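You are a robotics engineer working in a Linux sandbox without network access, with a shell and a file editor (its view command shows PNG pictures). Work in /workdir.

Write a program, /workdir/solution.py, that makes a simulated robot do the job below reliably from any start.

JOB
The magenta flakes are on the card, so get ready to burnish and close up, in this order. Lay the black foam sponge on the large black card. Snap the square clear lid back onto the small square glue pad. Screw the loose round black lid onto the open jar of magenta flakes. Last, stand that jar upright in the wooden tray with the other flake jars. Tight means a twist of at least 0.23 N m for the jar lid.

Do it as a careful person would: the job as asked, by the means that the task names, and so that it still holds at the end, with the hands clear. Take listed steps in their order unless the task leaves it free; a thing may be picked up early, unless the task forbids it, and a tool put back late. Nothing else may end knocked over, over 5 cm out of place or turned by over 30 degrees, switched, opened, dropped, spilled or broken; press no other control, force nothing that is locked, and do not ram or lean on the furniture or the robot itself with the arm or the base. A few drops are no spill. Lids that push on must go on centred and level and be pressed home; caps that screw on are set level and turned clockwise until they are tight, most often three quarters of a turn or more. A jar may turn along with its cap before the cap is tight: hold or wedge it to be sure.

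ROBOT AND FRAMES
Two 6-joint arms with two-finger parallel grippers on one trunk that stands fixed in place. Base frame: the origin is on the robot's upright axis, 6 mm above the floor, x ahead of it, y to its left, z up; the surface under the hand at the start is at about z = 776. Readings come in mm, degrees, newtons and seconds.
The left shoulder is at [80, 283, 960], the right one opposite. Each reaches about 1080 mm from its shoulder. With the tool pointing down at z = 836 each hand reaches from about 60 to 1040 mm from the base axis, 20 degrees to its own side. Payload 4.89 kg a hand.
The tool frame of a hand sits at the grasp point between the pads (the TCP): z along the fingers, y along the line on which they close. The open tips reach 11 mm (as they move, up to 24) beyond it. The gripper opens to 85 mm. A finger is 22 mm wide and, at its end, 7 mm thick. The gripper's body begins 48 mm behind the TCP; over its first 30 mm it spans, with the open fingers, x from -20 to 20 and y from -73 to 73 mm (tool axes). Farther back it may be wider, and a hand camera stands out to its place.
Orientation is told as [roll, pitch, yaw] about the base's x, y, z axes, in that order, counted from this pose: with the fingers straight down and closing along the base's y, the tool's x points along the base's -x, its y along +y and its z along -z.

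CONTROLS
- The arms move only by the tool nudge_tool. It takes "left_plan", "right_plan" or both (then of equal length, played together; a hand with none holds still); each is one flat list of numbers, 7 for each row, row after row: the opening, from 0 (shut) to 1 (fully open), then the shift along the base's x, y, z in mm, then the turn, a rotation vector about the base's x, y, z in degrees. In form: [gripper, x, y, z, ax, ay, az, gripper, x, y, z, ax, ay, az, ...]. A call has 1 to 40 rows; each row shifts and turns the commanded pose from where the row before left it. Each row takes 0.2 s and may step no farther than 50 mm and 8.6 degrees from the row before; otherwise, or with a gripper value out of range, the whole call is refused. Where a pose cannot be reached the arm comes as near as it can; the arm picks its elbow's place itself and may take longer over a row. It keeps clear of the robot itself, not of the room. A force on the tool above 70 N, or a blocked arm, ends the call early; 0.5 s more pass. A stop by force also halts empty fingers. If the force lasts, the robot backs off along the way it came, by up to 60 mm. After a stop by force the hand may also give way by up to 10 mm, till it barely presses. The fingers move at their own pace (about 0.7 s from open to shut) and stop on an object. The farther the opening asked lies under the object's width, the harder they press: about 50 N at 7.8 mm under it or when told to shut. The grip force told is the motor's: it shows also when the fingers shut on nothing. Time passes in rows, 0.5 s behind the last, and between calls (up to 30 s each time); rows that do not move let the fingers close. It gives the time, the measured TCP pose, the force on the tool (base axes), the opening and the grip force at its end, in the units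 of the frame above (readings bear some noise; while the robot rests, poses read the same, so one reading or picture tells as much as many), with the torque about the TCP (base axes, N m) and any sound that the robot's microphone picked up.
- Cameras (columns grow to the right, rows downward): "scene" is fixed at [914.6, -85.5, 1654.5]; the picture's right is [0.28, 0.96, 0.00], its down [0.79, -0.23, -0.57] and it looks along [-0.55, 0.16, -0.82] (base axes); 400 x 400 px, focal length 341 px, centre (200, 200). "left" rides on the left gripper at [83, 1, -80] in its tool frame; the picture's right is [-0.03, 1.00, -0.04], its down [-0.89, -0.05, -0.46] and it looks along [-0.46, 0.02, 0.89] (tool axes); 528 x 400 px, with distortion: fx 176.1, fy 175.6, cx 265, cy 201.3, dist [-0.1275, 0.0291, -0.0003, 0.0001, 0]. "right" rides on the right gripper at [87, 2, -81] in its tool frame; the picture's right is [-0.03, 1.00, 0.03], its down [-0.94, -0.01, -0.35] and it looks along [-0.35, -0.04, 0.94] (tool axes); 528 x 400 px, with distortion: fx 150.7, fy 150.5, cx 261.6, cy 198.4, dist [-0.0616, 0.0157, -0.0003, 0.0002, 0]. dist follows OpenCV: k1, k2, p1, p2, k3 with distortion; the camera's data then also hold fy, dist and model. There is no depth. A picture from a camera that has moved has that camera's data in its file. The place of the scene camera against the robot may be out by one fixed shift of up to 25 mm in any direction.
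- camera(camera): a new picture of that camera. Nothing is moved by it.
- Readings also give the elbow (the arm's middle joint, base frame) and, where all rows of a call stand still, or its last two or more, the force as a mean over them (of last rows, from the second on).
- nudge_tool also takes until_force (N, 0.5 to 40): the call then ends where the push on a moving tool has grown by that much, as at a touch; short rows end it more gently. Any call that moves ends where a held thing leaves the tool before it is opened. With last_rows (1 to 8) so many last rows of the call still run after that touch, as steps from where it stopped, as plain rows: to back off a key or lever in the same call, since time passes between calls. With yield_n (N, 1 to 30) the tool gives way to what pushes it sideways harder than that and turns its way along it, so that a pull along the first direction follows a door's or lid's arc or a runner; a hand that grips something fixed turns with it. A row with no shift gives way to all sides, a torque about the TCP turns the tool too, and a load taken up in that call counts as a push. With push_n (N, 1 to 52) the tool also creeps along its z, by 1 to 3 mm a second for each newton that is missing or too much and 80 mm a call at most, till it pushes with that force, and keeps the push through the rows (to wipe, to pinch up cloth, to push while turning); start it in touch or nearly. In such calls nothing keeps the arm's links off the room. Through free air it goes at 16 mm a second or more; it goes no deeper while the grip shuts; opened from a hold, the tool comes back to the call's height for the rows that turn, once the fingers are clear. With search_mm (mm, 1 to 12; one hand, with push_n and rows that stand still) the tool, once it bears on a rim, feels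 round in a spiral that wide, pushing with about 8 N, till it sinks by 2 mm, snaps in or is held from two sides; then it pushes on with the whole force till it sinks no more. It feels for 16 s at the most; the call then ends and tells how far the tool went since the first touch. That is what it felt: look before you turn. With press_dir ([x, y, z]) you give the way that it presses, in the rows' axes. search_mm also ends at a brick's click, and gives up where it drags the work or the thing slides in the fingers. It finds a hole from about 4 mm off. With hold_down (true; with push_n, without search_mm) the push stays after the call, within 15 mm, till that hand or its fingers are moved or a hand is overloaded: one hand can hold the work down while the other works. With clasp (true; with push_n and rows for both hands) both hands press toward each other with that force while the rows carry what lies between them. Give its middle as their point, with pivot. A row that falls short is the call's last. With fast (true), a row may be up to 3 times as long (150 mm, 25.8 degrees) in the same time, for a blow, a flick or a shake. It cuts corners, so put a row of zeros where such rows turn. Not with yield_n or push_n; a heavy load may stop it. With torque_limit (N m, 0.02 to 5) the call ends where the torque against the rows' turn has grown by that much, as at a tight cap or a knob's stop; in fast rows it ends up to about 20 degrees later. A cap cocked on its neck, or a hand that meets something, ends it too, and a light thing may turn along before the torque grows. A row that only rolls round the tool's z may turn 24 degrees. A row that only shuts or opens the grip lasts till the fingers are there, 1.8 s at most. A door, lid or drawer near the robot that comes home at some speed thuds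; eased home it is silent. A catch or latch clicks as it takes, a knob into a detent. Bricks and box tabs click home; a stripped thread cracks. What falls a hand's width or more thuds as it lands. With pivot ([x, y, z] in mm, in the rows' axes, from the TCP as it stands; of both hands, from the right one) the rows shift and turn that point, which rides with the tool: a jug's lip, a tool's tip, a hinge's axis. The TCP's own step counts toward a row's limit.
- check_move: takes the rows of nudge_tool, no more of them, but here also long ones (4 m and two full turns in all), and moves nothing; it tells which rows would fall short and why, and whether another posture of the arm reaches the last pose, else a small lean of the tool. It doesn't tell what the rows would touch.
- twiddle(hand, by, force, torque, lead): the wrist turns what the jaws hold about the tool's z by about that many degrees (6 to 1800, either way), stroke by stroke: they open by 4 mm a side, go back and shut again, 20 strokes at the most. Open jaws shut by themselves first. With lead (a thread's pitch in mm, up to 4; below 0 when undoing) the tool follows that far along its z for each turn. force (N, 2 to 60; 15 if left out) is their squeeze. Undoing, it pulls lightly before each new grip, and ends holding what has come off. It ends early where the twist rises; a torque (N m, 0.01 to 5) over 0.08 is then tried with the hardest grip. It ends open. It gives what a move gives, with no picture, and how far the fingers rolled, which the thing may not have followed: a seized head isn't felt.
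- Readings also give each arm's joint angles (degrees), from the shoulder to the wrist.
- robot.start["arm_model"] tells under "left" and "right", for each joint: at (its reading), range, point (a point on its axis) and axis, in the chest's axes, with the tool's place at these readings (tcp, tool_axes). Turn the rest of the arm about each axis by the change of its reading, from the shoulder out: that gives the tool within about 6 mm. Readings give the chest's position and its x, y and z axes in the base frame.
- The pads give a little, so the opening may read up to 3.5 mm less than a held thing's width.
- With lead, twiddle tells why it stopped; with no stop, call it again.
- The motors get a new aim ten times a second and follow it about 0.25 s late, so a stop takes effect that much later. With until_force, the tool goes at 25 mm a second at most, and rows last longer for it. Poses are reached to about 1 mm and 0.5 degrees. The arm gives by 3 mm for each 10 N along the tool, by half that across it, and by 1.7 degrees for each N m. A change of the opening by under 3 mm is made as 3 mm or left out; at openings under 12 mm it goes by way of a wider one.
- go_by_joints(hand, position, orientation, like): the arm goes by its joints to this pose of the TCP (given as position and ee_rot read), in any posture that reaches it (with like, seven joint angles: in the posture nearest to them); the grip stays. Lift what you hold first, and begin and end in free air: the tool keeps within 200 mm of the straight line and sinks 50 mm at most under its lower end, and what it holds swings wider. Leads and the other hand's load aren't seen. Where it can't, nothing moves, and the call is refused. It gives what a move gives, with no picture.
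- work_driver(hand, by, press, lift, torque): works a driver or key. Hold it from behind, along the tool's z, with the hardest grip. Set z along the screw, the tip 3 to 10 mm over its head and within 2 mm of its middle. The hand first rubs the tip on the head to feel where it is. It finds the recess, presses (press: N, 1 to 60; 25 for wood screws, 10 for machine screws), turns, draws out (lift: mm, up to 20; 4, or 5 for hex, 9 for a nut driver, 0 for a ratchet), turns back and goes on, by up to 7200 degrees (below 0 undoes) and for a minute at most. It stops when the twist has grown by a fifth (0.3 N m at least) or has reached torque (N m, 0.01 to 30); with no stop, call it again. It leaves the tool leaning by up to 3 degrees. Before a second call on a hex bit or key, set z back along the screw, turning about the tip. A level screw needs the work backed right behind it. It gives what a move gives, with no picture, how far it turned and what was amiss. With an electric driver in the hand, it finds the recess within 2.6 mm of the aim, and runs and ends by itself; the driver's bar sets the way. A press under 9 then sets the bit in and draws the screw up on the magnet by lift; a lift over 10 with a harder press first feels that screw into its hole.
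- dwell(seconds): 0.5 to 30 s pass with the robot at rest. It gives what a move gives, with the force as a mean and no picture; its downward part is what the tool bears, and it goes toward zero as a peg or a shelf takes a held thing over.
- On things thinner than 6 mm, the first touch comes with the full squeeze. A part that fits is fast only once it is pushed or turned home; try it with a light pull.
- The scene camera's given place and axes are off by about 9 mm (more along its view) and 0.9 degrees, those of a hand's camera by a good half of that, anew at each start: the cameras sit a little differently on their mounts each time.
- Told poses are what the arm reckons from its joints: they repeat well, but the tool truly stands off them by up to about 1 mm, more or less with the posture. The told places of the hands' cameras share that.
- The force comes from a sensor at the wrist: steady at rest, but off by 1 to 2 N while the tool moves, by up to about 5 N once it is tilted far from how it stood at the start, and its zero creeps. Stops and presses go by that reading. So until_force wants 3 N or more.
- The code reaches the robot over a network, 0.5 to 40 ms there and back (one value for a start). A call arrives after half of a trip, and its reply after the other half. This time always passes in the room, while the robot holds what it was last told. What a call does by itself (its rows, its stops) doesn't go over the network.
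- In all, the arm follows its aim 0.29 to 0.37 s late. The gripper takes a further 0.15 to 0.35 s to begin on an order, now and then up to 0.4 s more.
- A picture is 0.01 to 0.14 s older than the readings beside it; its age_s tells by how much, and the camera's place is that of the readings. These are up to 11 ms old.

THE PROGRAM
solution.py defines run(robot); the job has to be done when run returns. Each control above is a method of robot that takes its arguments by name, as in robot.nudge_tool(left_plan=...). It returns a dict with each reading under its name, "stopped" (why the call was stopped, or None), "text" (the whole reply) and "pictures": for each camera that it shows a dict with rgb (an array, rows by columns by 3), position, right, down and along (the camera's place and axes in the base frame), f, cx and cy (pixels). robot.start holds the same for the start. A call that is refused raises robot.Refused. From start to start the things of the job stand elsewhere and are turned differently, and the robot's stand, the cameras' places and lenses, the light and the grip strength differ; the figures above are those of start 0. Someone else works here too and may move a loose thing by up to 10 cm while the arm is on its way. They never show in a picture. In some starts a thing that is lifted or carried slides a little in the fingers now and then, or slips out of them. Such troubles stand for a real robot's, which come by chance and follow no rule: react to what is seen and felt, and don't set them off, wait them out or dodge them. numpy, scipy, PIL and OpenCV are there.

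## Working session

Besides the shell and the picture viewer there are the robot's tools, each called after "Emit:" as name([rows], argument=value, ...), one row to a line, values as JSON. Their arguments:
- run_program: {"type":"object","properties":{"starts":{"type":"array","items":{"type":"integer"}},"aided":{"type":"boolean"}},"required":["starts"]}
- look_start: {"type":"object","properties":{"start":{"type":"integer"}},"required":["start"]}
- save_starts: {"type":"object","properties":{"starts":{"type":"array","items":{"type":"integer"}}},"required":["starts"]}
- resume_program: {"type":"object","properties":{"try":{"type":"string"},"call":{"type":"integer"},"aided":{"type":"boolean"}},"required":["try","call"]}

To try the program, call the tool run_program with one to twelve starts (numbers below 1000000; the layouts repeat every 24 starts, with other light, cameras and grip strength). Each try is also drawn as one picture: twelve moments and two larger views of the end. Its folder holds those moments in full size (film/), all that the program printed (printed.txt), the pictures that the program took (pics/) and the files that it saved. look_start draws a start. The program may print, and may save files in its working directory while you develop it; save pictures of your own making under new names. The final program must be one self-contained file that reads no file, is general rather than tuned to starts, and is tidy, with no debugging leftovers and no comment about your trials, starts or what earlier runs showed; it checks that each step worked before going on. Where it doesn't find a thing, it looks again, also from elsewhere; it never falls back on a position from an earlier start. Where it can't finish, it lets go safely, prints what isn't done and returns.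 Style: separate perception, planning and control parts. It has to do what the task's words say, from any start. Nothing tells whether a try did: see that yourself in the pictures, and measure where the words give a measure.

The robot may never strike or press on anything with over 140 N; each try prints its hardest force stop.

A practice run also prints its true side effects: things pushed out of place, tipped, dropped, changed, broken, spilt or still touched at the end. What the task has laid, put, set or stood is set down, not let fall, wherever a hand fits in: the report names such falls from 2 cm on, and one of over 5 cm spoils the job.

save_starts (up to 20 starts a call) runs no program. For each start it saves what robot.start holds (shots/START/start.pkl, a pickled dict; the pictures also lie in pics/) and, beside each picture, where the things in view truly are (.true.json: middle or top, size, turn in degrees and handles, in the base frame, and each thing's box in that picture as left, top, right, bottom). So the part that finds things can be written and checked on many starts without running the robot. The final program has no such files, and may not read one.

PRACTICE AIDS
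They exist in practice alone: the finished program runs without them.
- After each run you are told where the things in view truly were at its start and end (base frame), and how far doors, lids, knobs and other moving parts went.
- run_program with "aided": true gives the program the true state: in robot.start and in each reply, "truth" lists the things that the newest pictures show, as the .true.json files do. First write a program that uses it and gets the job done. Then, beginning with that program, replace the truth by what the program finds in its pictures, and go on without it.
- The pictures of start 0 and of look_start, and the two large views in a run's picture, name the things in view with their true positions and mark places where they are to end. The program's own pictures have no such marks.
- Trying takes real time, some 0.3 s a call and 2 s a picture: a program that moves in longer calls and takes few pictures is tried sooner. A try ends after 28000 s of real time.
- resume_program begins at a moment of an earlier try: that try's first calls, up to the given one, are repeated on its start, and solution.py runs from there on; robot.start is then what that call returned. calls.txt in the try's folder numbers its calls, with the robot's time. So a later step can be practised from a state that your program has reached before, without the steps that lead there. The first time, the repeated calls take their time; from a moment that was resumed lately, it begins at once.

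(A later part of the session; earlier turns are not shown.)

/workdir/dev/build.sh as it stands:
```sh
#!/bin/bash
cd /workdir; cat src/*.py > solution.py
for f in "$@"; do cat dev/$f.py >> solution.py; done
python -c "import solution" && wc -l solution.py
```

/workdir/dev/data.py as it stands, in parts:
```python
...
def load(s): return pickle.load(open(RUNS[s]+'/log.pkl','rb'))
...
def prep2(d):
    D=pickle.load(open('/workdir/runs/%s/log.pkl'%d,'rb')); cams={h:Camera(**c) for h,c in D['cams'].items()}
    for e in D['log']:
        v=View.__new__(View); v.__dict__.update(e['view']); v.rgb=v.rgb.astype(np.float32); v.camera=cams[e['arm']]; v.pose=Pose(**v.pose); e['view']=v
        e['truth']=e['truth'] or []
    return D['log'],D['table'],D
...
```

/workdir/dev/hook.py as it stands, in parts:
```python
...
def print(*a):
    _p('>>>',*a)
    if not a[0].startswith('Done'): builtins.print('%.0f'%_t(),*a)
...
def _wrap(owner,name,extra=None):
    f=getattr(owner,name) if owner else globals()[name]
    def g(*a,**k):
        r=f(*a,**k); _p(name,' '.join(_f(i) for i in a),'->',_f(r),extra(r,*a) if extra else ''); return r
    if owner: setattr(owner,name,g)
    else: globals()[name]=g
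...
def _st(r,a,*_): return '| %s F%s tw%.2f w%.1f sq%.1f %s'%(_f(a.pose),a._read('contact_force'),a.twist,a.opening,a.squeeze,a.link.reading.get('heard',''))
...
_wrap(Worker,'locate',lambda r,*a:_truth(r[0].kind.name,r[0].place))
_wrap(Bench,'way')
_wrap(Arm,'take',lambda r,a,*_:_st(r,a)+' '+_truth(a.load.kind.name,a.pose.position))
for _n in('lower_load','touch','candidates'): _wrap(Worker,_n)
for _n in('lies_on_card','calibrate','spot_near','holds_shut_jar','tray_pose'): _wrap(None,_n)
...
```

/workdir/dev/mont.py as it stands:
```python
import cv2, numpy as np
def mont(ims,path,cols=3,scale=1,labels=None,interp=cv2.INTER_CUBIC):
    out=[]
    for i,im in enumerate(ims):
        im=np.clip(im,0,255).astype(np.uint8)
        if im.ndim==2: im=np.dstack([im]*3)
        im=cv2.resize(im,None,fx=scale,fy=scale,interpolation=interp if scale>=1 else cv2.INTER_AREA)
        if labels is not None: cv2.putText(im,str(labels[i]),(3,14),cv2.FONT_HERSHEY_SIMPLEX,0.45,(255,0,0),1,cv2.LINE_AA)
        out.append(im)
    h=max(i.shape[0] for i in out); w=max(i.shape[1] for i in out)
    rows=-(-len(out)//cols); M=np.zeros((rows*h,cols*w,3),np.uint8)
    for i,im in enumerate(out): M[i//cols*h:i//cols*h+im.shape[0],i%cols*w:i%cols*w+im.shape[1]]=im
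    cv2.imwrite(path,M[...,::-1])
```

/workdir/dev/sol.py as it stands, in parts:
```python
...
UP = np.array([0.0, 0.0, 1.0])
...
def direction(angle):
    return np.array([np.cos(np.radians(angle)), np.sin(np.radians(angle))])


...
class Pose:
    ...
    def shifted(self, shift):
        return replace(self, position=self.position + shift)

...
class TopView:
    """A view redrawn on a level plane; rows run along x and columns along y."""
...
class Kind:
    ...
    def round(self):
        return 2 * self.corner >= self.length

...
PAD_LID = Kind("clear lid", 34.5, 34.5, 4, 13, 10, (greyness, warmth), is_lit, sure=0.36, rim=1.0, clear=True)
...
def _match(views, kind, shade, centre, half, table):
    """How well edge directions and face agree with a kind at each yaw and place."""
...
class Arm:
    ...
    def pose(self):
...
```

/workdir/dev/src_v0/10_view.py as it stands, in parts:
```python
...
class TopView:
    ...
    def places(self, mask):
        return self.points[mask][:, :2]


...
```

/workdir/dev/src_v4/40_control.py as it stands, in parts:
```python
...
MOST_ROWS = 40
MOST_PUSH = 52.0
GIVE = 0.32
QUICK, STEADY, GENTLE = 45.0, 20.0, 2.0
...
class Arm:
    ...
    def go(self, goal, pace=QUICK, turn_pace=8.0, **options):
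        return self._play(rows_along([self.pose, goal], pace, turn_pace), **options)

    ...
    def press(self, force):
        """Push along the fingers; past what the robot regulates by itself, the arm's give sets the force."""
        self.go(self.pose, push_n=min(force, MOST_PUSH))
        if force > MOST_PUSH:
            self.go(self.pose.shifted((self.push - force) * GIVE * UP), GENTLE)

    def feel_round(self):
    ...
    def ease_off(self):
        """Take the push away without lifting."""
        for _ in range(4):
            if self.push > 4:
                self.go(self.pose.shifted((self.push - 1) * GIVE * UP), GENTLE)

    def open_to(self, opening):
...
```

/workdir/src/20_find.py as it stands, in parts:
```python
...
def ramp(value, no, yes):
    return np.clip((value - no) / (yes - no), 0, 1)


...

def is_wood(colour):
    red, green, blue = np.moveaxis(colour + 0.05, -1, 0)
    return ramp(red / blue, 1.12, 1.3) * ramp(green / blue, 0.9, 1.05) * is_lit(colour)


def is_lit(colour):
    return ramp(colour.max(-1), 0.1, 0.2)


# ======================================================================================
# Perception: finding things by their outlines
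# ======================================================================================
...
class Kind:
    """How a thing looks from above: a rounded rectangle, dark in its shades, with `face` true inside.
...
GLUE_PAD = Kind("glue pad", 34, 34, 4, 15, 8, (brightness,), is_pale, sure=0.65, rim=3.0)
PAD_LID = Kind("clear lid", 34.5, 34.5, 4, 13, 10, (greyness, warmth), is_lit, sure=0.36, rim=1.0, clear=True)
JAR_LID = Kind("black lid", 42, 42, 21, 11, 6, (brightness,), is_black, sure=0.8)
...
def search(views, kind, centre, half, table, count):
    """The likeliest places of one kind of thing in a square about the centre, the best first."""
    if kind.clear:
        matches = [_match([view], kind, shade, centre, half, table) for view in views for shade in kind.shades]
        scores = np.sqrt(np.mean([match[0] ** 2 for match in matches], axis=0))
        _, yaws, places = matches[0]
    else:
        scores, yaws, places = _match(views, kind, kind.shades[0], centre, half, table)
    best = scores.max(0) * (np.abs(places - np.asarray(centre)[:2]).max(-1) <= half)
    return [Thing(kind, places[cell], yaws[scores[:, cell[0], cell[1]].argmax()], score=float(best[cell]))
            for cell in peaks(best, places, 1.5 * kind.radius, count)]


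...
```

View /workdir/dev/v81.png

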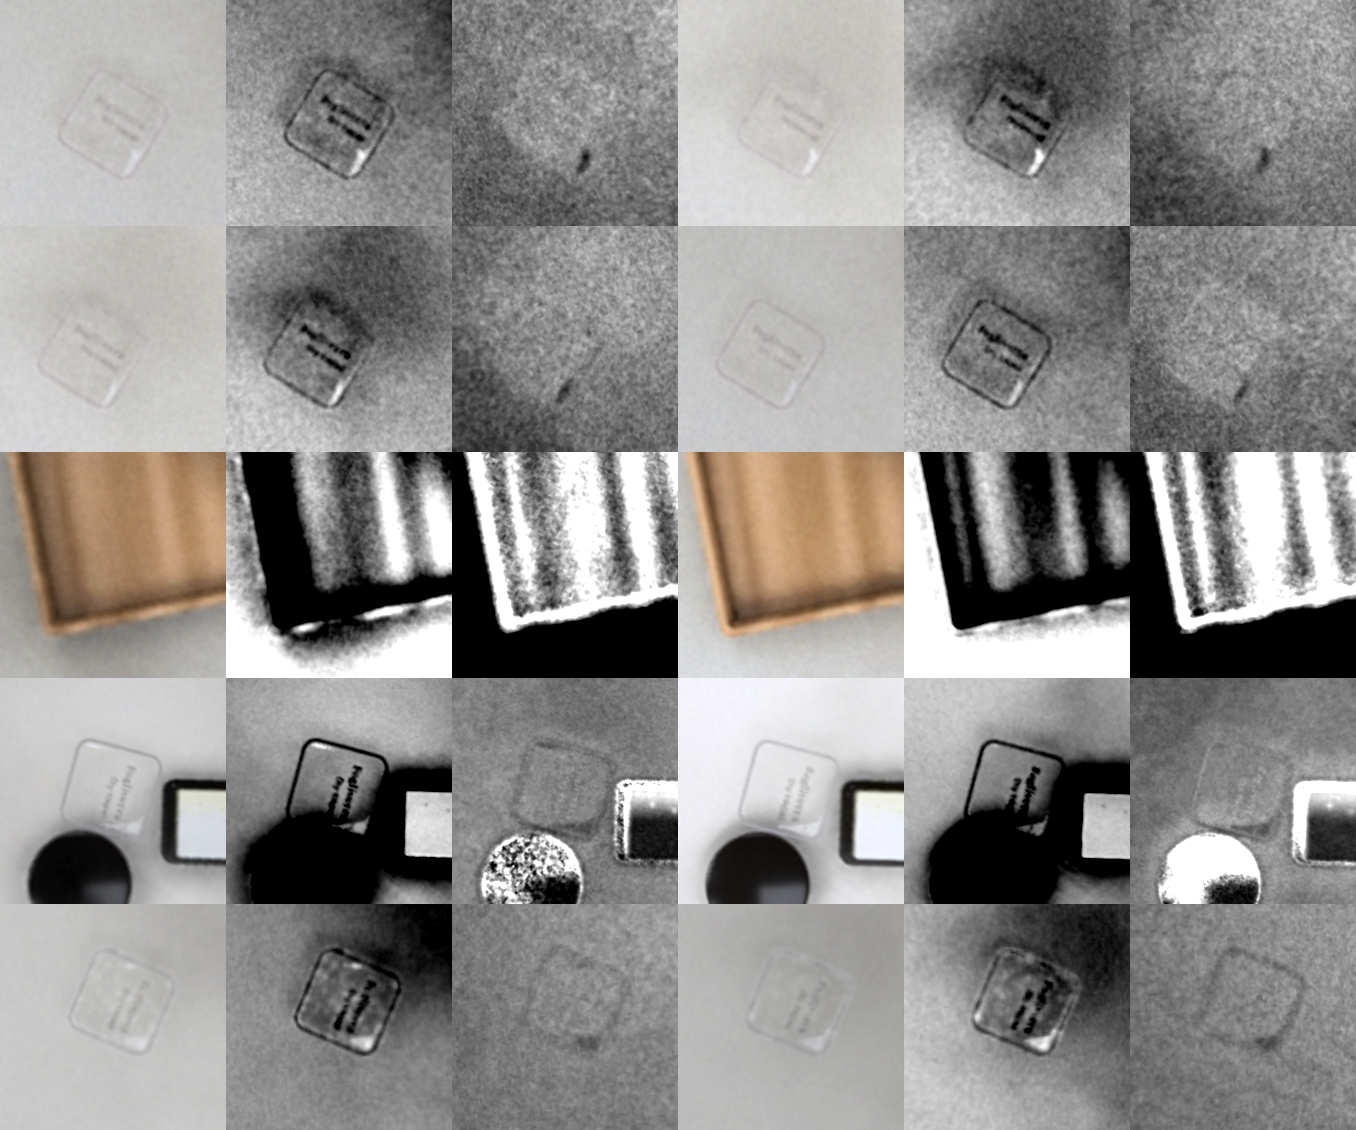

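```bash
cd /workdir && cat > dev/t_clear2.py <<'EOF'
from data import *
from multiprocessing import Pool
R=pickle.load(open('/workdir/dev/clear.pkl','rb'))
def sc(V,c,z,half=35):
    ms=[sol._match([v],PAD_LID,s,c,half,z) for v in V for s in PAD_LID.shades]
    S=np.array([m[0] for m in ms]); places=ms[0][2]; ins=(np.abs(places-c).max(-1)<=half)
    out=[]
    A=np.abs(S)
    for sco in (np.sqrt((S**2).mean(0)), ((S**4).mean(0))**.25, np.sqrt((A.reshape(2,2,*A.shape[1:]).max(1)**2).mean(0))):
        b=sco.max(0)*ins; cell=np.unravel_index(b.argmax(),b.shape)
        far=b*(np.linalg.norm(places-places[cell],axis=-1)>8)
        out.append((round(float(b.max()),2),round(float(far.max()),2)))
    return out
def one(d):
    L,z,D=prep2(d); out=[]
    for r in R:
        if r[0]==d:
            i=r[1]; V=[L[i]['view'],L[i+1]['view']]; c=(V[0].position+V[1].position)[:2]/2
            out.append((r[:3],sc(V,c,z)))
    i=[r for r in R if r[0]==d][0][1]; V=[L[i]['view'],L[i+1]['view']]; c=(V[0].position+V[1].position)[:2]/2
    for s in(-1,1): out.append(((d,-1,999),sc(V,c+s*85*direction(V[0].pose.yaw+90),z)))
    return out
if __name__=='__main__':
    O=sum(Pool(2).map(one,sorted({r[0] for r in R})),[])
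    for k in range(3):
        print(k,'true',sorted(o[1][k] for o in O if o[0][2] is None or o[0][2]<12)[:14])
        print('  false',sorted(((o[1][k][0],o[0][0][2:],o[0][1]) for o in O if o[0][2] and o[0][2]>=12),reverse=True)[:14])
EOF
cd dev && time python t_clear2.py
```

```text
0 true [(0.31, 0.23), (0.33, 0.25), (0.34, 0.23), (0.36, 0.23), (0.39, 0.21), (0.41, 0.18), (0.41, 0.19), (0.42, 0.18), (0.48, 0.21), (0.52, 0.27), (0.53, 0.26), (0.55, 0.22), (0.55, 0.24), (0.55, 0.27)]
  false [(0.35, '3_start81', 59), (0.33, '3_start81', 57), (0.25, '3_start81', 33), (0.24, '7_start67', -1), (0.24, '3_start82', -1), (0.23, '7_start65', -1), (0.23, '7_start62', -1), (0.23, '6_start58', -1), (0.23, '6_start48', -1), (0.23, '1_start107', 30), (0.22, '1_start107', -1), (0.21, '3_start87', -1), (0.21, '3_start86', -1), (0.21, '3_start81', 55)]
1 true [(0.37, 0.26), (0.41, 0.25), (0.43, 0.26), (0.44, 0.21), (0.44, 0.22), (0.44, 0.25), (0.45, 0.22), (0.47, 0.23), (0.52, 0.22), (0.55, 0.27), (0.59, 0.27), (0.59, 0.28), (0.59, 0.3), (0.6, 0.31)]
  false [(0.37, '3_start81', 59), (0.35, '3_start81', 57), (0.27, '6_start49', -1), (0.27, '1_start107', 30), (0.27, '1_start107', -1), (0.26, '6_start58', -1), (0.26, '3_start82', -1), (0.26, '1_start72', -1), (0.25, '3_start81', 55), (0.25, '3_start81', 33), (0.25, '3_start81', -1), (0.24, '7_start67', -1), (0.24, '3_start87', -1), (0.24, '3_start86', -1)]
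2 true [(0.41, 0.31), (0.45, 0.28), (0.47, 0.28), (0.49, 0.27), (0.5, 0.25), (0.5, 0.26), (0.51, 0.26), (0.53, 0.26), (0.58, 0.25), (0.63, 0.3), (0.63, 0.32), (0.64, 0.29), (0.65, 0.34), (0.68, 0.35)]
  false [(0.38, '3_start81', 59), (0.36, '3_start81', 57), (0.32, '1_start107', 30), (0.3, '6_start58', -1), (0.3, '1_start72', -1), (0.3, '1_start107', -1), (0.29, '3_start82', -1), (0.29, '3_start81', -1), (0.29, '1_start107', 37), (0.28, '3_start86', -1), (0.27, '6_start49', -1), (0.27, '3_start87', -1), (0.27, '3_start81', 55), (0.27, '3_start81', 33)]
real	0m33.650s
user	1m0.235s
sys	0m3.158s
```

```bash
cd /workdir && cat > dev/t_clear3.py <<'EOF'
from data import *
R=pickle.load(open('/workdir/dev/clear.pkl','rb'))
o=[]
for d in sorted({r[0] for r in R}):
    L,z,D=prep2(d)
    for r in R:
        if r[0]==d and (r[2] is None or r[2]<12):
            for v in (L[r[1]]['view'],L[r[1]+1]['view']):
                c=TopView(v,r[5],12,z+10,1).colour.mean((0,1))+0.05
                o.append(round(float(c[0]/c[2]),2))
print(sorted(o)[:5],sorted(o)[-8:])
EOF
cd dev && python t_clear3.py; cd ..; grep -n -A14 "38.70 ->" runs/033_start82/debug.txt | cut -c1-230 | head -60; grep -n -B12 "lower_load" runs/033_start82/debug.txt | cut -c1-230 | head -20;  grep -n -A4 "38.70 ->" runs/033_start79/debug.txt runs/032_start72/debug.txt runs/032_start74/debug.txt | cut -c1-260
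```

```text
[0.92, 0.98, 0.99, 0.99, 0.99] [1.03, 1.03, 1.03, 1.03, 1.04, 1.04, 1.04, 1.05]
36: 221.5 touch  right P([ 392.9 -370.9  795.3] -36.1 [0. 0.]) 38.70 -> 20.55 
37- 222.8   play right 1 {'push_n': 38}  | P([ 393.5 -371.3  819.5] -36.0 [-0.1 -0.2]) F[-2.3  0.5 34.5] tw0.02 w0.0 sq69.0  
38- 224.1   play right 1 {'push_n': 52}  | P([ 394.  -371.1  819.1] -36.0 [-0.1 -0.1]) F[-5.3  1.2 50.9] tw0.02 w0.0 sq68.6  
39- 225.4   play right 1 {'push_n': 52.0}  | P([ 394.  -371.1  819.2] -36.0 [-0.1 -0.1]) F[-5.7  1.1 51.2] tw0.03 w0.0 sq68.2  
40- 245.4   play right 41 {'until_force': 4.0} stopped in row 30  | P([ 393.1 -370.6  794.8] -36.0 [-0.1 -0.1]) F[1.2 0.2 1. ] tw0.01 w58.9 sq0.1  
41- 245.4 touch  right P([ 392.9 -370.9  795.3] -36.1 [0. 0.]) 55 -> -0.02 
42- 249.7 take right clear lid 775.29 -> None | P([ 393.2 -370.6  806.5] -36.0 [-0.1 -0. ]) F[ 0.2  0.4 -0.4] tw0.00 w36.0 sq56.5  TRUE [396.0, -373.0, 790.0] y-125.0 t8 [781.0, 800.0]
43- 249.7 >>> Trouble while trying to snap: the lid did not snap on.
44- 249.7 way   [ 393.2 -370.6  806.5] [ 416.  -298.9   23.5] clear lid -> [[ 428. -308.],797.29] 
45- 251.3   play right 2 {}  | P([ 393.3 -370.6  829.3] -36.0 [-0.1 -0. ]) F[ 0.1  0.7 -0.4] tw-0.01 w36.0 sq57.2  TRUE [396.0, -373.0, 813.0] y-125.0 t8 [803.0, 823.0]
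46- 253.9   play right 4 {}  | P([ 428.4 -307.7  828. ] -36.0 [-0.3  0.1]) F[ 0.5 -0.3 -0.3] tw0.00 w36.0 sq48.2  TRUE [432.0, -310.0, 812.0] y-125.0 t9 [802.0, 822.0]
47- 255.2   play right 1 {}  | P([ 415.8 -299.7  828.1] -36.0 [ 0.2 -0. ]) F[ 1.4  0.  -0.4] tw0.01 w36.0 sq48.2  TRUE [419.0, -302.0, 812.0] y-125.0 t8 [802.0, 822.0]
48- 256.5   play right 1 {}  | P([ 416.  -298.4  829.2] -36.0 [-0.3 -0. ]) F[0.5 0.1 0.2] tw0.00 w36.0 sq47.9  TRUE [419.0, -301.0, 813.0] y-125.0 t8 [803.0, 823.0]
49- 257.8   play right 1 {}  | P([ 415.8 -299.4  828.1] -36.0 [-0.3 -0. ]) F[ 0.2 -0.6  0. ] tw-0.00 w36.0 sq48.6  TRUE [419.0, -301.0, 812.0] y-125.0 t8 [802.0, 822.0]
50- 261.5   play right 19 {'until_force': 4.0} stopped in row 16  | P([ 415.9 -299.2  801.6] -36.0 [-0.3 -0. ]) F[-0.1  0.5  0.8] tw0.01 w36.0 sq48.1  TRUE [419.0, -301.0, 785.0] y-125.0 t8 [776.0, 795.0]
--
74: 364.0 touch  right P([ 392.  -373.1  795.3] -35.9 [0. 0.]) 38.70 -> 18.73 
75- 365.3   play right 1 {'push_n': 38}  | P([ 393.5 -373.2  818. ] -35.9 [0. 0.]) F[-4.9  0.9 34.4] tw0.01 w0.0 sq68.6  
76- 366.6   play right 1 {'push_n': 52}  | P([ 394.9 -373.8  817.1] -35.9 [-0.  -0.4]) F[-3.9  1.  47.4] tw-0.00 w0.0 sq68.5 snap 
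77- 372.1 >>> Done: snap.
78- 372.1 table 775.3 pictures 38 real 542
18- 150.3 search V2 [ 404. -302.] -> [<clear lid [ 399.7 -306.3] y61.6 s1.000 q0.79>]
19- 150.3 locate  clear lid -> [<clear lid [ 399.7 -306. ] y-27.9 s1.000 q0.79>,V2] TRUE [400.0, -306.0, 782.0] y-118.0 t0 [776.0, 788.0]
20- 163.2   play right 33 {'until_force': 4.0} stopped in row 23  | P([ 399.9 -305.8  797. ] 62.0 [ 0.  -0.1]) F[1.  0.5 0.5] tw0.01 w49.3 sq0.2  
21- 163.2 touch  right P([ 399.7 -306.   795.3] 62.1 [0. 0.]) 40 -> 0.12 
22- 168.8 take right clear lid 775.41 -> None | P([ 399.6 -305.4  801.8] 62.0 [-0.  -0.2]) F[0.6 0.6 0.4] tw0.00 w34.7 sq50.1  TRUE [400.0, -306.0, 782.0] y-118.0 t0 [776.0, 788.0]
23- 168.8 way   [ 399.6 -305.4  801.8] [ 400.8 -365.9  819. ] clear lid -> [[ 400.2 -335.7],797.29] 
24- 170.4   play right 2 {}  | P([ 399.6 -305.3  823.4] 62.0 [-0.  -0.2]) F[ 0.8 -0.5 -0.4] tw0.01 w34.7 sq50.0  TRUE [399.0, -306.0, 804.0] y-118.0 t0 [797.0, 810.0]
25- 171.9   play right 2 {}  | P([ 400.4 -335.7  823.4] 57.8 [0.1 0.3]) F[ 0.6  0.9 -0.2] tw0.01 w34.7 sq50.8  TRUE [400.0, -336.0, 803.0] y-122.0 t1 [797.0, 810.0]
26- 173.4   play right 2 {}  | P([ 400.2 -365.9  824.1] 53.9 [-0.1 -0.2]) F[1.1 0.4 0.1] tw0.01 w34.7 sq50.1  TRUE [400.0, -366.0, 804.0] y-126.0 t0 [798.0, 811.0]
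27- 174.7   play right 1 {}  | P([ 401.4 -365.8  823.2] 53.9 [-0.1 -0.2]) F[ 0.7  0.6 -0.1] tw0.01 w34.7 sq50.2  TRUE [401.0, -366.0, 803.0] y-126.0 t0 [797.0, 810.0]
28- 176.0   play right 1 {}  | P([ 400.3 -365.7  824.2] 53.9 [-0.1 -0.1]) F[0.  0.3 0. ] tw0.01 w34.7 sq50.1  TRUE [400.0, -366.0, 804.0] y-126.0 t0 [798.0, 811.0]
29- 178.5   play right 17 {'until_force': 4.0} stopped in row 10  | P([ 400.4 -365.9  810.7] 53.9 [-0.1 -0.2]) F[1.1 0.3 1.3] tw0.00 w34.7 sq50.2  TRUE [400.0, -366.0, 791.0] y-126.0 t0 [785.0, 797.0]
30: 178.5 lower_load  right -> 9.02 
--
39- 225.4   play right 1 {'push_n': 52.0}  | P([ 394.  -371.1  819.2] -36.0 [-0.1 -0.1]) F[-5.7  1.1 51.2] tw0.03 w0.0 sq68.2  
40- 245.4   play right 41 {'until_force': 4.0} stopped in row 30  | P([ 393.1 -370.6  794.8] -36.0 [-0.1 -0.1]) F[1.2 0.2 1. ] tw0.01 w58.9 sq0.1  
41- 245.4 touch  right P([ 392.9 -370.9  795.3] -36.1 [0. 0.]) 55 -> -0.02 
42- 249.7 take right clear lid 775.29 -> None | P([ 393.2 -370.6  806.5] -36.0 [-0.1 -0. ]) F[ 0.2  0.4 -0.4] tw0.00 w36.0 sq56.5  TRUE [396.0, -373.0, 790.0] y-125.0 t8 [781.0, 800.0]
43- 249.7 >>> Trouble while trying to snap: the lid did not snap on.
44- 249.7 way   [ 393.2 -370.6  806.5] [ 416.  -298.9   23.5] clear lid -> [[ 428. -308.],797.29] 
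runs/033_start79/debug.txt:32: 194.2 touch  right P([ 461.1 -353.8  803.4] -42.5 [0. 0.]) 38.70 -> 17.45 
runs/033_start79/debug.txt-33- 195.8   play right 1 {'push_n': 38} stopped in row 3 ( | P([ 461.6 -354.3  825.6] -42.2 [ 0.2 -0.3]) F[-0.5 -0.6  5. ] tw0.03 w0.0 sq58.9  
runs/033_start79/debug.txt-34- 198.4 >>> Done: snap.
runs/033_start79/debug.txt-35- 198.4 table 783.4 pictures 30 real 318
--
runs/032_start72/debug.txt:34: 206.4 touch  right P([ 310.9 -190.7  793.1] 52.2 [0. 0.]) 38.70 -> 18.49 
runs/032_start72/debug.txt-35- 207.8   play right 1 {'push_n': 38} stopped in row 3 ( | P([ 311.8 -191.   815.2] 51.9 [0.4 0.2]) F[-0.6 -0.5  3.2] tw-0.01 w0.0 sq45.3 snap 
runs/032_start72/debug.txt-36- 209.2 >>> Done: snap.
runs/032_start72/debug.txt-37- 209.2 table 773.1 pictures 30 real 314
--
runs/032_start74/debug.txt:54: 305.4 touch  right P([ 436.3 -266.7  794.2] -11.2 [0. 0.]) 38.70 -> 18.93 
runs/032_start74/debug.txt-55- 307.0   play right 1 {'push_n': 38} stopped in row 3 ( | P([ 437.4 -266.6  816.7] -11.5 [ 0.  -0.4]) F[-0.5  0.5  2.5] tw-0.01 w0.0 sq26.9 snap 
runs/032_start74/debug.txt-56- 308.5 >>> Done: snap.
runs/032_start74/debug.txt-57- 308.5 table 774.2 pictures 38 real 417
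```

```bash
cd /workdir && for d in runs/02[6-9]_* runs/03*; do awk -v d=$d '/38.70 ->/{t=$NF; getline; s=$0; sub(/.*\] *\) /,"",s); print d, t, ($0 ~ /stopped/ ? "STOP" : ""), s}' $d/debug.txt; done | sort -k2 -n | cut -c6-120; cat runs/033_start79/calls.txt | tail -8 | cut -c1-400
```

```text
027_start51 17.34  F[-5.6 -3.2 35.7] tw-0.01 w0.0 sq37.1  
033_start55 17.42  F[-6.8  0.8 35.5] tw-0.00 w0.0 sq63.8  
033_start79 17.45 STOP F[-0.5 -0.6  5. ] tw0.03 w0.0 sq58.9  
026_start51 17.60  F[-8.6 -4.5 42.4] tw-0.01 w0.0 sq36.6  
027_start61 17.76  F[-6.2 -2.3 34.6] tw0.01 w0.0 sq48.0  
033_start87 17.76  F[-3.8  0.  34.3] tw-0.05 w0.0 sq38.1  
032_start66 17.78  F[-4.2  0.4 34.2] tw0.03 w0.0 sq41.3  
026_start55 18.02  F[-0.2  1.1 25.1] tw-0.02 w0.0 sq63.6  
031_start72 18.34 STOP F[-0.3  0.3  2.8] tw-0.00 w0.0 sq45.2 snap 
026_start58 18.38  F[-6.1  1.9 35.1] tw0.01 w0.0 sq79.7 snap 
033_start86 18.39  F[-7.1  0.4 34.8] tw0.00 w0.0 sq69.5 snap 
031_start46 18.48  F[-6.9 -3.2 34.8] tw0.00 w0.0 sq29.4  
032_start72 18.49 STOP F[-0.6 -0.5  3.2] tw-0.01 w0.0 sq45.3 snap 
032_start45 18.52  F[-8.2 -1.3 32.7] tw0.00 w0.0 sq44.8 snap 
033_start78 18.52  F[-4.5 -4.7 31.6] tw-0.02 w0.0 sq79.2 snap 
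027_start60 18.55  F[-5.7 -6.5 33. ] tw0.03 w0.0 sq82.7 snap 
033_start76 18.56  F[-4.7 -5.5 32.4] tw-0.00 w0.0 sq74.7 snap 
033_start81 18.56  F[-2.8 -1.1 33. ] tw0.00 w0.0 sq35.9 snap 
033_start85 18.56  F[-3.4 -1.8 32. ] tw-0.00 w0.0 sq21.2 snap 
026_start48 18.57  F[-5.1 -2.5 39.3] tw-0.01 w0.0 sq64.0 snap 
027_start75 18.57  F[-4.1 -1.8 33.1] tw-0.02 w0.0 sq55.7 snap 
026_start50 18.58  F[-4.  -2.8 33.5] tw0.01 w0.0 sq49.9 snap 
031_start73 18.59  F[ 2.8  0.7 20.6] tw-0.02 w0.0 sq51.1 snap 
027_start62 18.63  F[-5.8 -1.2 37.4] tw0.01 w0.0 sq24.1 snap 
031_start45 18.64  F[-4.6 -0.7 31.9] tw0.02 w0.0 sq45.3 snap 
026_start52 18.65  F[-5.4 -6.  33.1] tw0.00 w0.0 sq65.8 snap 
031_start107 18.65  F[-4.1 -2.2 33.8] tw0.02 w0.0 sq69.5 snap 
027_start63 18.70  F[ 4.1  1.2 14.8] tw0.00 w0.0 sq69.7 snap 
033_start82 18.73  F[-4.9  0.9 34.4] tw0.01 w0.0 sq68.6  
026_start54 18.74  F[-5.7 -5.8 34.7] tw0.00 w0.0 sq36.1 snap 
026_start57 18.74  F[-4.5 -1.8 32.3] tw0.01 w0.0 sq53.9 snap 
026_start59 18.74  F[ 0.6  1.1 21.8] tw-0.00 w0.0 sq35.7 snap 
027_start64 18.76  F[-3.  -3.5 32.2] tw0.02 w0.0 sq36.6 snap 
031_start80 18.76  F[-2.7 -0.4 32.5] tw0.01 w0.0 sq29.7 snap 
033_start77 18.77  F[-5.9 -1.  34.2] tw0.01 w0.0 sq74.5 snap 
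026_start56 18.78  F[-6.6 -0.9 32.1] tw-0.01 w0.0 sq40.9 snap 
032_start62 18.80  F[-4.3 -1.3 34.8] tw0.01 w0.0 sq24.0 snap 
027_start67 18.83  F[-4.4 -1.4 32.1] tw0.01 w0.0 sq32.7 snap 
031_start20 18.84  F[-3.4 -1.6 31.9] tw0.02 w0.0 sq46.6 snap 
031_start74 18.85  F[-4.1 -0.6 32.9] tw-0.00 w0.0 sq26.8 snap 
026_start49 18.87  F[-2.   0.2 32.7] tw-0.01 w0.0 sq25.2 snap 
027_start66 18.87  F[-2.8 -1.4 32.9] tw0.02 w0.0 sq41.8 snap 
031_start47 18.87  F[-4.6 -3.8 31.5] tw0.02 w0.0 sq71.1 snap 
033_start84 18.88  F[-2.5 -6.  32. ] tw0.02 w0.0 sq67.8 snap 
032_start74 18.93 STOP F[-0.5  0.5  2.5] tw-0.01 w0.0 sq26.9 snap 
033_start83 18.96  F[-2.9 -1.9 32. ] tw0.01 w0.0 sq59.5 snap 
026_start53 18.99  F[-6.8 -4.9 36.5] tw0.01 w0.0 sq81.9 snap 
031_start44 19.21  F[-5.1 -2.9 32.5] tw0.00 w0.0 sq39.9 snap 
027_start65 19.22  F[-9.1 -2.  45.6] tw-0.01 w0.0 sq43.7  
031_start45 20.12  F[-1.9 -0.6 34.5] tw-0.01 w0.0 sq44.5  
033_start82 20.55  F[-2.3  0.5 34.5] tw0.02 w0.0 sq69.0  
111 187.5 s nudge_tool
112 188.7 s nudge_tool
113 189.9 s nudge_tool
114 191.1 s nudge_tool
115 194.2 s nudge_tool
116 195.8 s nudge_tool
117 197.1 s nudge_tool
118 198.4 s nudge_toolawk: fatal: cannot open file `runs/028_start100/debug.txt' for reading: No such file or directory
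awk: fatal: cannot open file `runs/028_start101/debug.txt' for reading: No such file or directory
awk: fatal: cannot open file `runs/028_start102/debug.txt' for reading: No such file or directory
awk: fatal: cannot open file `runs/028_start103/debug.txt' for reading: No such file or directory
awk: fatal: cannot open file `runs/028_start104/debug.txt' for reading: No such file or directory
awk: fatal: cannot open file `runs/028_start105/debug.txt' for reading: No such file or directory
awk: fatal: cannot open file `runs/028_start106/debug.txt' for reading: No such file or directory
awk: fatal: cannot open file `runs/028_start107/debug.txt' for reading: No such file or directory
awk: fatal: cannot open file `runs/028_start20/debug.txt' for reading: No such file or directory
awk: fatal: cannot open file `runs/028_start21/debug.txt' for reading: No such file or directory
awk: fatal: cannot open file `runs/028_start22/debug.txt' for reading: No such file or directory
awk: fatal: cannot open file `runs/028_start23/debug.txt' for reading: No such file or directory
```

```bash
cd /workdir && sed -n '15,18p;29,37p' runs/033_start82/debug.txt | cut -c1-250; echo; grep -n "lower_load\|search_mm\|locate\|38.70\|>>>" runs/031_start45/debug.txt | cut -c1-220 | head -24; grep -h "search_mm" runs/03*/debug.txt | cut -c1-250
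```

```text
 113.8 >>> Done: look.
 141.9 search V2 [ 400.3 -366.2] -> [<glue pad [ 401.2 -365.3] y51.4 s1.000 q0.91>]
 141.9 locate  glue pad -> [<glue pad [ 400.8 -365.9] y-36.2 s0.989 q0.91>,V2] TRUE [401.0, -366.0, 783.0] y54.0 t0 [776.0, 791.0]
 150.3 search V2 [ 404. -302.] -> [<clear lid [ 399.7 -306.3] y61.6 s1.000 q0.79>]
 178.5   play right 17 {'until_force': 4.0} stopped in row 10  | P([ 400.4 -365.9  810.7] 53.9 [-0.1 -0.2]) F[1.1 0.3 1.3] tw0.00 w34.7 sq50.2  TRUE [400.0, -366.0, 791.0] y-126.0 t0 [785.0, 797.0]
 178.5 lower_load  right -> 9.02 
 195.8   play right 0 {'push_n': 10, 'search_mm': 5}  | P([ 398.5 -370.8  810.6] 53.9 [-0.  -0.2]) F[2.1 0.2 8. ] tw0.00 w34.7 sq51.0  TRUE [398.0, -371.0, 791.0] y-126.0 t0 [785.0, 797.0]
 197.3   play right 2 {}  | P([ 397.4 -370.   810.6] 53.9 [-0.  -0.2]) F[0.6 0.  2.8] tw0.00 w34.7 sq50.8  TRUE [397.0, -371.0, 791.0] y-126.0 t0 [785.0, 797.0]
 210.3 search V2 [ 400.8 -365.9] -> [<covered glue pad [ 393.5 -370.5] y51.4 s1.000 q0.84>]
 210.3 locate  covered glue pad -> [<covered glue pad [ 392.9 -370.9] y-36.1 s1.002 q0.84>,V2] TRUE [394.0, -371.0, 783.0] y54.0 t0 [776.0, 791.0]
 221.5   play right 32 {'until_force': 4.0} stopped in row 12  | P([ 392.4 -371.4  820.7] -36.0 [-0.1 -0. ]) F[ 1.7 -0.3  1.1] tw0.01 w0.0 sq68.8  
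 221.5 touch  right P([ 392.9 -370.9  795.3] -36.1 [0. 0.]) 38.70 -> 20.55 
 222.8   play right 1 {'push_n': 38}  | P([ 393.5 -371.3  819.5] -36.0 [-0.1 -0.2]) F[-2.3  0.5 34.5] tw0.02 w0.0 sq69.0  

15: 112.2 >>> Done: look over the bench.
17: 136.9 locate  sponge -> [<sponge [735.1 318. ] y-51.3 s1.038 q0.91>,V2] TRUE [736.0, 318.0, 789.0] yNone tNone 
30: 176.3 >>> Done: lay the sponge on the card.
32: 191.2 locate  glue pad -> [<glue pad [ 474.5 -304.6] y1.8 s0.992 q0.93>,V2] TRUE [474.0, -304.0, 781.0] y-178.0 t0 [773.0, 788.0]
34: 199.7 locate  clear lid -> [<clear lid [ 396.2 -243.2] y25.2 s1.007 q0.72>,V2] TRUE [396.0, -243.0, 779.0] y-65.0 t0 [773.0, 786.0]
45: 229.2 lower_load  right -> 8.67 
47: 243.9 locate  covered glue pad -> [<covered glue pad [ 472.6 -304.5] y1.0 s0.999 q0.83>,V2] TRUE [473.0, -305.0, 781.0] y-180.0 t0 [773.0, 788.0]
49: 256.6 touch  right P([ 472.6 -304.5  793.1] 1.0 [0. 0.]) 38.70 -> 20.12 
56: 286.6 >>> Trouble while trying to snap the clear lid onto the glue pad: the lid did not snap on.
64: 297.4 lower_load  right -> -6.90 
67: 319.1 locate  glue pad -> [<glue pad [ 486.8 -304.4] y2.1 s0.992 q0.94>,V2] TRUE [487.0, -304.0, 781.0] y-178.0 t0 [773.0, 788.0]
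69: 327.4 locate  clear lid -> [<clear lid [ 465.7 -233.2] y0.5 s1.004 q0.66>,V2] TRUE [466.0, -233.0, 779.0] y-89.0 t0 [773.0, 786.0]
73: 353.6 locate  clear lid -> [<clear lid [ 467.2 -233.3] y0.0 s1.007 q0.69>,V2] TRUE [467.0, -233.0, 779.0] y-89.0 t0 [773.0, 786.0]
83: 382.7 lower_load  right -> 1.67 
85: 396.4 locate  covered glue pad -> [<covered glue pad [ 486.7 -304.4] y2.0 s0.989 q0.85>,V2] TRUE [487.0, -304.0, 781.0] y-178.0 t0 [773.0, 788.0]
87: 408.8 touch  right P([ 486.7 -304.4  793.1] 2.0 [0. 0.]) 38.70 -> 18.64 
89: 414.8 >>> Done: snap the clear lid onto the glue pad.
91: 431.1 locate  open jar -> [<open jar [314.9 -88.9] y3.3 s0.981 q0.97>,V2] TRUE [315.0, -89.0, 787.0] y-110.0 t0 [773.0, 800.0]
93: 439.5 locate  black lid -> [<black lid [373.  -10.6] y2.9 s0.999 q0.97>,V2] TRUE [373.0, -11.0, 779.0] y-86.0 t0 [773.0, 784.0]
104: 468.7 lower_load  left -> 19.56 
106: 482.4 locate  shut jar -> [<shut jar [315.4 -88.8] y0.8 s1.015 q0.97>,V2] TRUE [316.0, -89.0, 787.0] y-110.0 t0 [773.0, 800.0]
142: 574.8 >>> The jar's lid is turned to 0.39 N m.
150: 597.2 lower_load  left -> 0.05 
151: 600.1 >>> Done: screw the black lid onto the jar.
 324.1   play left 0 {'push_n': 10, 'search_mm': 5} stopped in row 2 ( | P([388.  168.9 824.5] -25.8 [-0.3 -0.5]) F[-0.3 -0.3  0.3] tw-0.01 w42.0 sq38.1  TRUE [388.0, 169.0, 806.0] y-72.0 t0 [800.0, 811.0]
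 194.1   play right 0 {'push_n': 10, 'search_mm': 5}  | P([ 472.6 -301.3  806.2] 2.2 [0.1 0.3]) F[-0.9 -1.8  6.4] tw-0.01 w34.8 sq31.3  TRUE [472.0, -301.0, 786.0] y-88.0 t0 [780.0, 793.0]
 187.9   play right 0 {'push_n': 10, 'search_mm': 5}  | P([ 459.9 -359.5  831.7] -42.3 [0. 0.]) F[1.  0.9 7.1] tw0.01 w34.9 sq41.2  TRUE [450.0, -350.0, 797.0] y-132.0 t27 [784.0, 810.0]
 193.7   play right 0 {'push_n': 10, 'search_mm': 5}  | P([ 331.2 -328.2  808.1] -39.7 [ 0.1 -0.1]) F[ 1.  -1.4  8.2] tw-0.00 w34.8 sq19.7  TRUE [331.0, -329.0, 791.0] y-130.0 t0 [784.0, 797.0]
 182.8   play right 0 {'push_n': 10, 'search_mm': 5} stopped in row 2 ( | P([ 358.2 -212.3  808.1] 39.3 [-0.1 -0.1]) F[0.3 0.4 1.1] tw0.02 w34.7 sq30.7 snap TRUE [358.0, -213.0, 787.0] y-51.0 t0 [781.0, 793.0]
 277.4   play right 0 {'push_n': 10, 'search_mm': 5}  | P([ 437.2 -266.3  807.6] -11.8 [-0.7 -0.3]) F[3.1 1.  8.1] tw0.00 w34.7 sq28.6  TRUE [436.0, -267.0, 787.0] y-12.0 t1 [781.0, 794.0]
 197.6   play right 0 {'push_n': 10, 'search_mm': 5}  | P([364.   33.2 822.5] 90.0 [ 0.5 -0.1]) F[-0.5  2.3  8.6] tw-0.01 w34.8 sq49.2  TRUE [364.0, 33.0, 802.0] y-90.0 t0 [796.0, 808.0]
 195.5   play right 0 {'push_n': 10, 'search_mm': 5}  | P([316.9 -47.7 822.2] -3.9 [-0.2  0. ]) F[2.2 1.9 8. ] tw-0.02 w34.6 sq42.8  TRUE [317.0, -48.0, 803.0] y-94.0 t0 [796.0, 809.0]
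 195.8   play right 0 {'push_n': 10, 'search_mm': 5}  | P([ 398.5 -370.8  810.6] 53.9 [-0.  -0.2]) F[2.1 0.2 8. ] tw0.00 w34.7 sq51.0  TRUE [398.0, -371.0, 791.0] y-126.0 t0 [785.0, 797.0]
 202.0   play right 0 {'push_n': 10, 'search_mm': 5}  | P([335.9  66.  806.2] 62.3 [ 0.  -0.1]) F[-0.8 -1.9  8.4] tw0.00 w34.8 sq57.7  TRUE [336.0, 66.0, 786.0] y-28.0 t0 [780.0, 793.0]
```

```bash
cd /workdir && cp -r src dev/src_v5 && python - <<'EOF'
import sys; sys.path.insert(0,'dev'); from sub import sub
sub('src/20_find.py',[
("""        matches = [_match([view], kind, shade, centre, half, table) for view in views for shade in kind.shades]
        scores = np.sqrt(np.mean([match[0] ** 2 for match in matches], axis=0))
        _, yaws, places = matches[0]
""","""        matches = [[_match([view], kind, shade, centre, half, table) for view in views] for shade in kind.shades]
        scores = np.sqrt(np.square([[match[0] for match in row] for row in matches]).max(0).mean(0))
        _, yaws, places = matches[0][0]
"""),
("""    return ramp(red / blue, 1.12, 1.3) * ramp(green / blue, 0.9, 1.05) * is_lit(colour)


def is_lit(colour):
    return ramp(colour.max(-1), 0.1, 0.2)
""","""    return ramp(red / blue, 1.12, 1.3) * ramp(green / blue, 0.9, 1.05) * is_lit(colour)


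def is_table_or_mat(colour):
    return is_lit(colour) - is_wood(colour)
"""),
("""def is_wood(colour):
""","""def is_lit(colour):
    return ramp(colour.max(-1), 0.1, 0.2)


def is_wood(colour):
"""),
("""PAD_LID = Kind("clear lid", 34.5, 34.5, 4, 13, 10, (greyness, warmth), is_lit, sure=0.36, rim=1.0, clear=True)""",
"""PAD_LID = Kind("clear lid", 34.5, 34.5, 4, 13, 10, (greyness, warmth), is_table_or_mat, sure=0.36, rim=1.0, clear=True)"""),
])
sub('src/40_control.py',[
("MOST_PUSH = 52.0\n",""),
('''        """Push along the fingers; past what the robot regulates by itself, the arm's give sets the force."""
        self.go(self.pose, push_n=min(force, MOST_PUSH))
        if force > MOST_PUSH:
            self.go(self.pose.shifted((self.push - force) * GIVE * UP), GENTLE)
''','''        """Bring the downward push slowly to this force; the arm gives like a spring."""
        self.go(self.pose.shifted((self.push - force) * GIVE * UP), GENTLE)
'''),
("""                self.go(self.pose.shifted((self.push - 1) * GIVE * UP), GENTLE)
""","""                self.press(1)
"""),
])
sub('dev/hook.py',[("_wrap(Bench,'way')\n","_wrap(Bench,'way')\n_wrap(Arm,'press',lambda r,a,*_:_st(r,a))\n")])
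EOF
dev/build.sh hook probe; awk 'length>120' src/*.py; cd dev; python t_clear.py | cut -c1-200 | head -24
```

```text
1565 solution.py
69 [0.41, 0.45, 0.47, 0.49, 0.5, 0.51, 0.53, 0.58, 0.63, 0.63, 0.64, 0.65, 0.68, 0.69, 0.7, 0.72, 0.75, 0.75, 0.76, 0.76, 0.76, 0.77, 0.77, 0.77, 0.78, 0.78, 0.78, 0.78, 0.79, 0.79, 0.79, 0.79, 0.8, 0
('033_start81', 26, 0.1, 0.41, np.float64(1.01), array([ 336., -294.]))
('033_start81', 31, 0.1, 0.45, np.float64(1.007), array([ 336., -294.]))
('033_start81', 53, 0.2, 0.47, np.float64(1.007), array([ 336., -294.]))
('033_start81', 85, 0.3, 0.49, np.float64(1.008), array([ 336., -294.]))
('025_start28', 32, 0.3, 0.5, np.float64(0.989), array([346.,  -6.]))
('025_start28', 36, 0.4, 0.51, np.float64(0.994), array([346.,  -6.]))
('033_start81', 83, 0.2, 0.53, np.float64(1.006), array([ 336., -294.]))
('027_start61', 35, 0.5, 0.58, np.float64(1.009), array([ 514., -301.]))
('027_start65', 30, 0.6, 0.63, np.float64(1.01), array([ 399., -311.]))
('027_start67', 30, 0.8, 0.63, np.float64(1.005), array([ 506., -284.]))
('026_start50', 30, 0.5, 0.64, np.float64(1.008), array([ 524., -374.]))
('031_start107', 57, 0.2, 0.65, np.float64(1.003), array([ 389., -263.]))
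false
('024_start26', 57, 9.9, 0.78, np.float64(1.014), array([ 505., -277.]))
('025_start28', 30, 3.1, 0.5, np.float64(0.992), array([349.,  -4.]))
('031_start107', 30, 540.8, 0.32, np.float64(0.966), array([473., 271.]))
('031_start107', 37, 540.9, 0.29, np.float64(0.974), array([475., 271.]))
('033_start81', 33, 220.7, 0.27, np.float64(0.944), array([433., -96.]))
('033_start81', 55, 464.7, 0.26, np.float64(1.002), array([368., 170.]))
('031_start107', 32, 547.3, 0.24, np.float64(0.859), array([477., 277.]))
('031_start107', 39, 384.1, 0.24, np.float64(1.011), array([410., 121.]))
('033_start81', 35, 238.5, 0.24, np.float64(1.012), array([400., -64.]))
('033_start81', 61, 487.0, 0.23, np.float64(0.996), array([405., 188.]))
```

```bash
cd /workdir && dev/build.sh hook
```

```text
1560 solution.py
```

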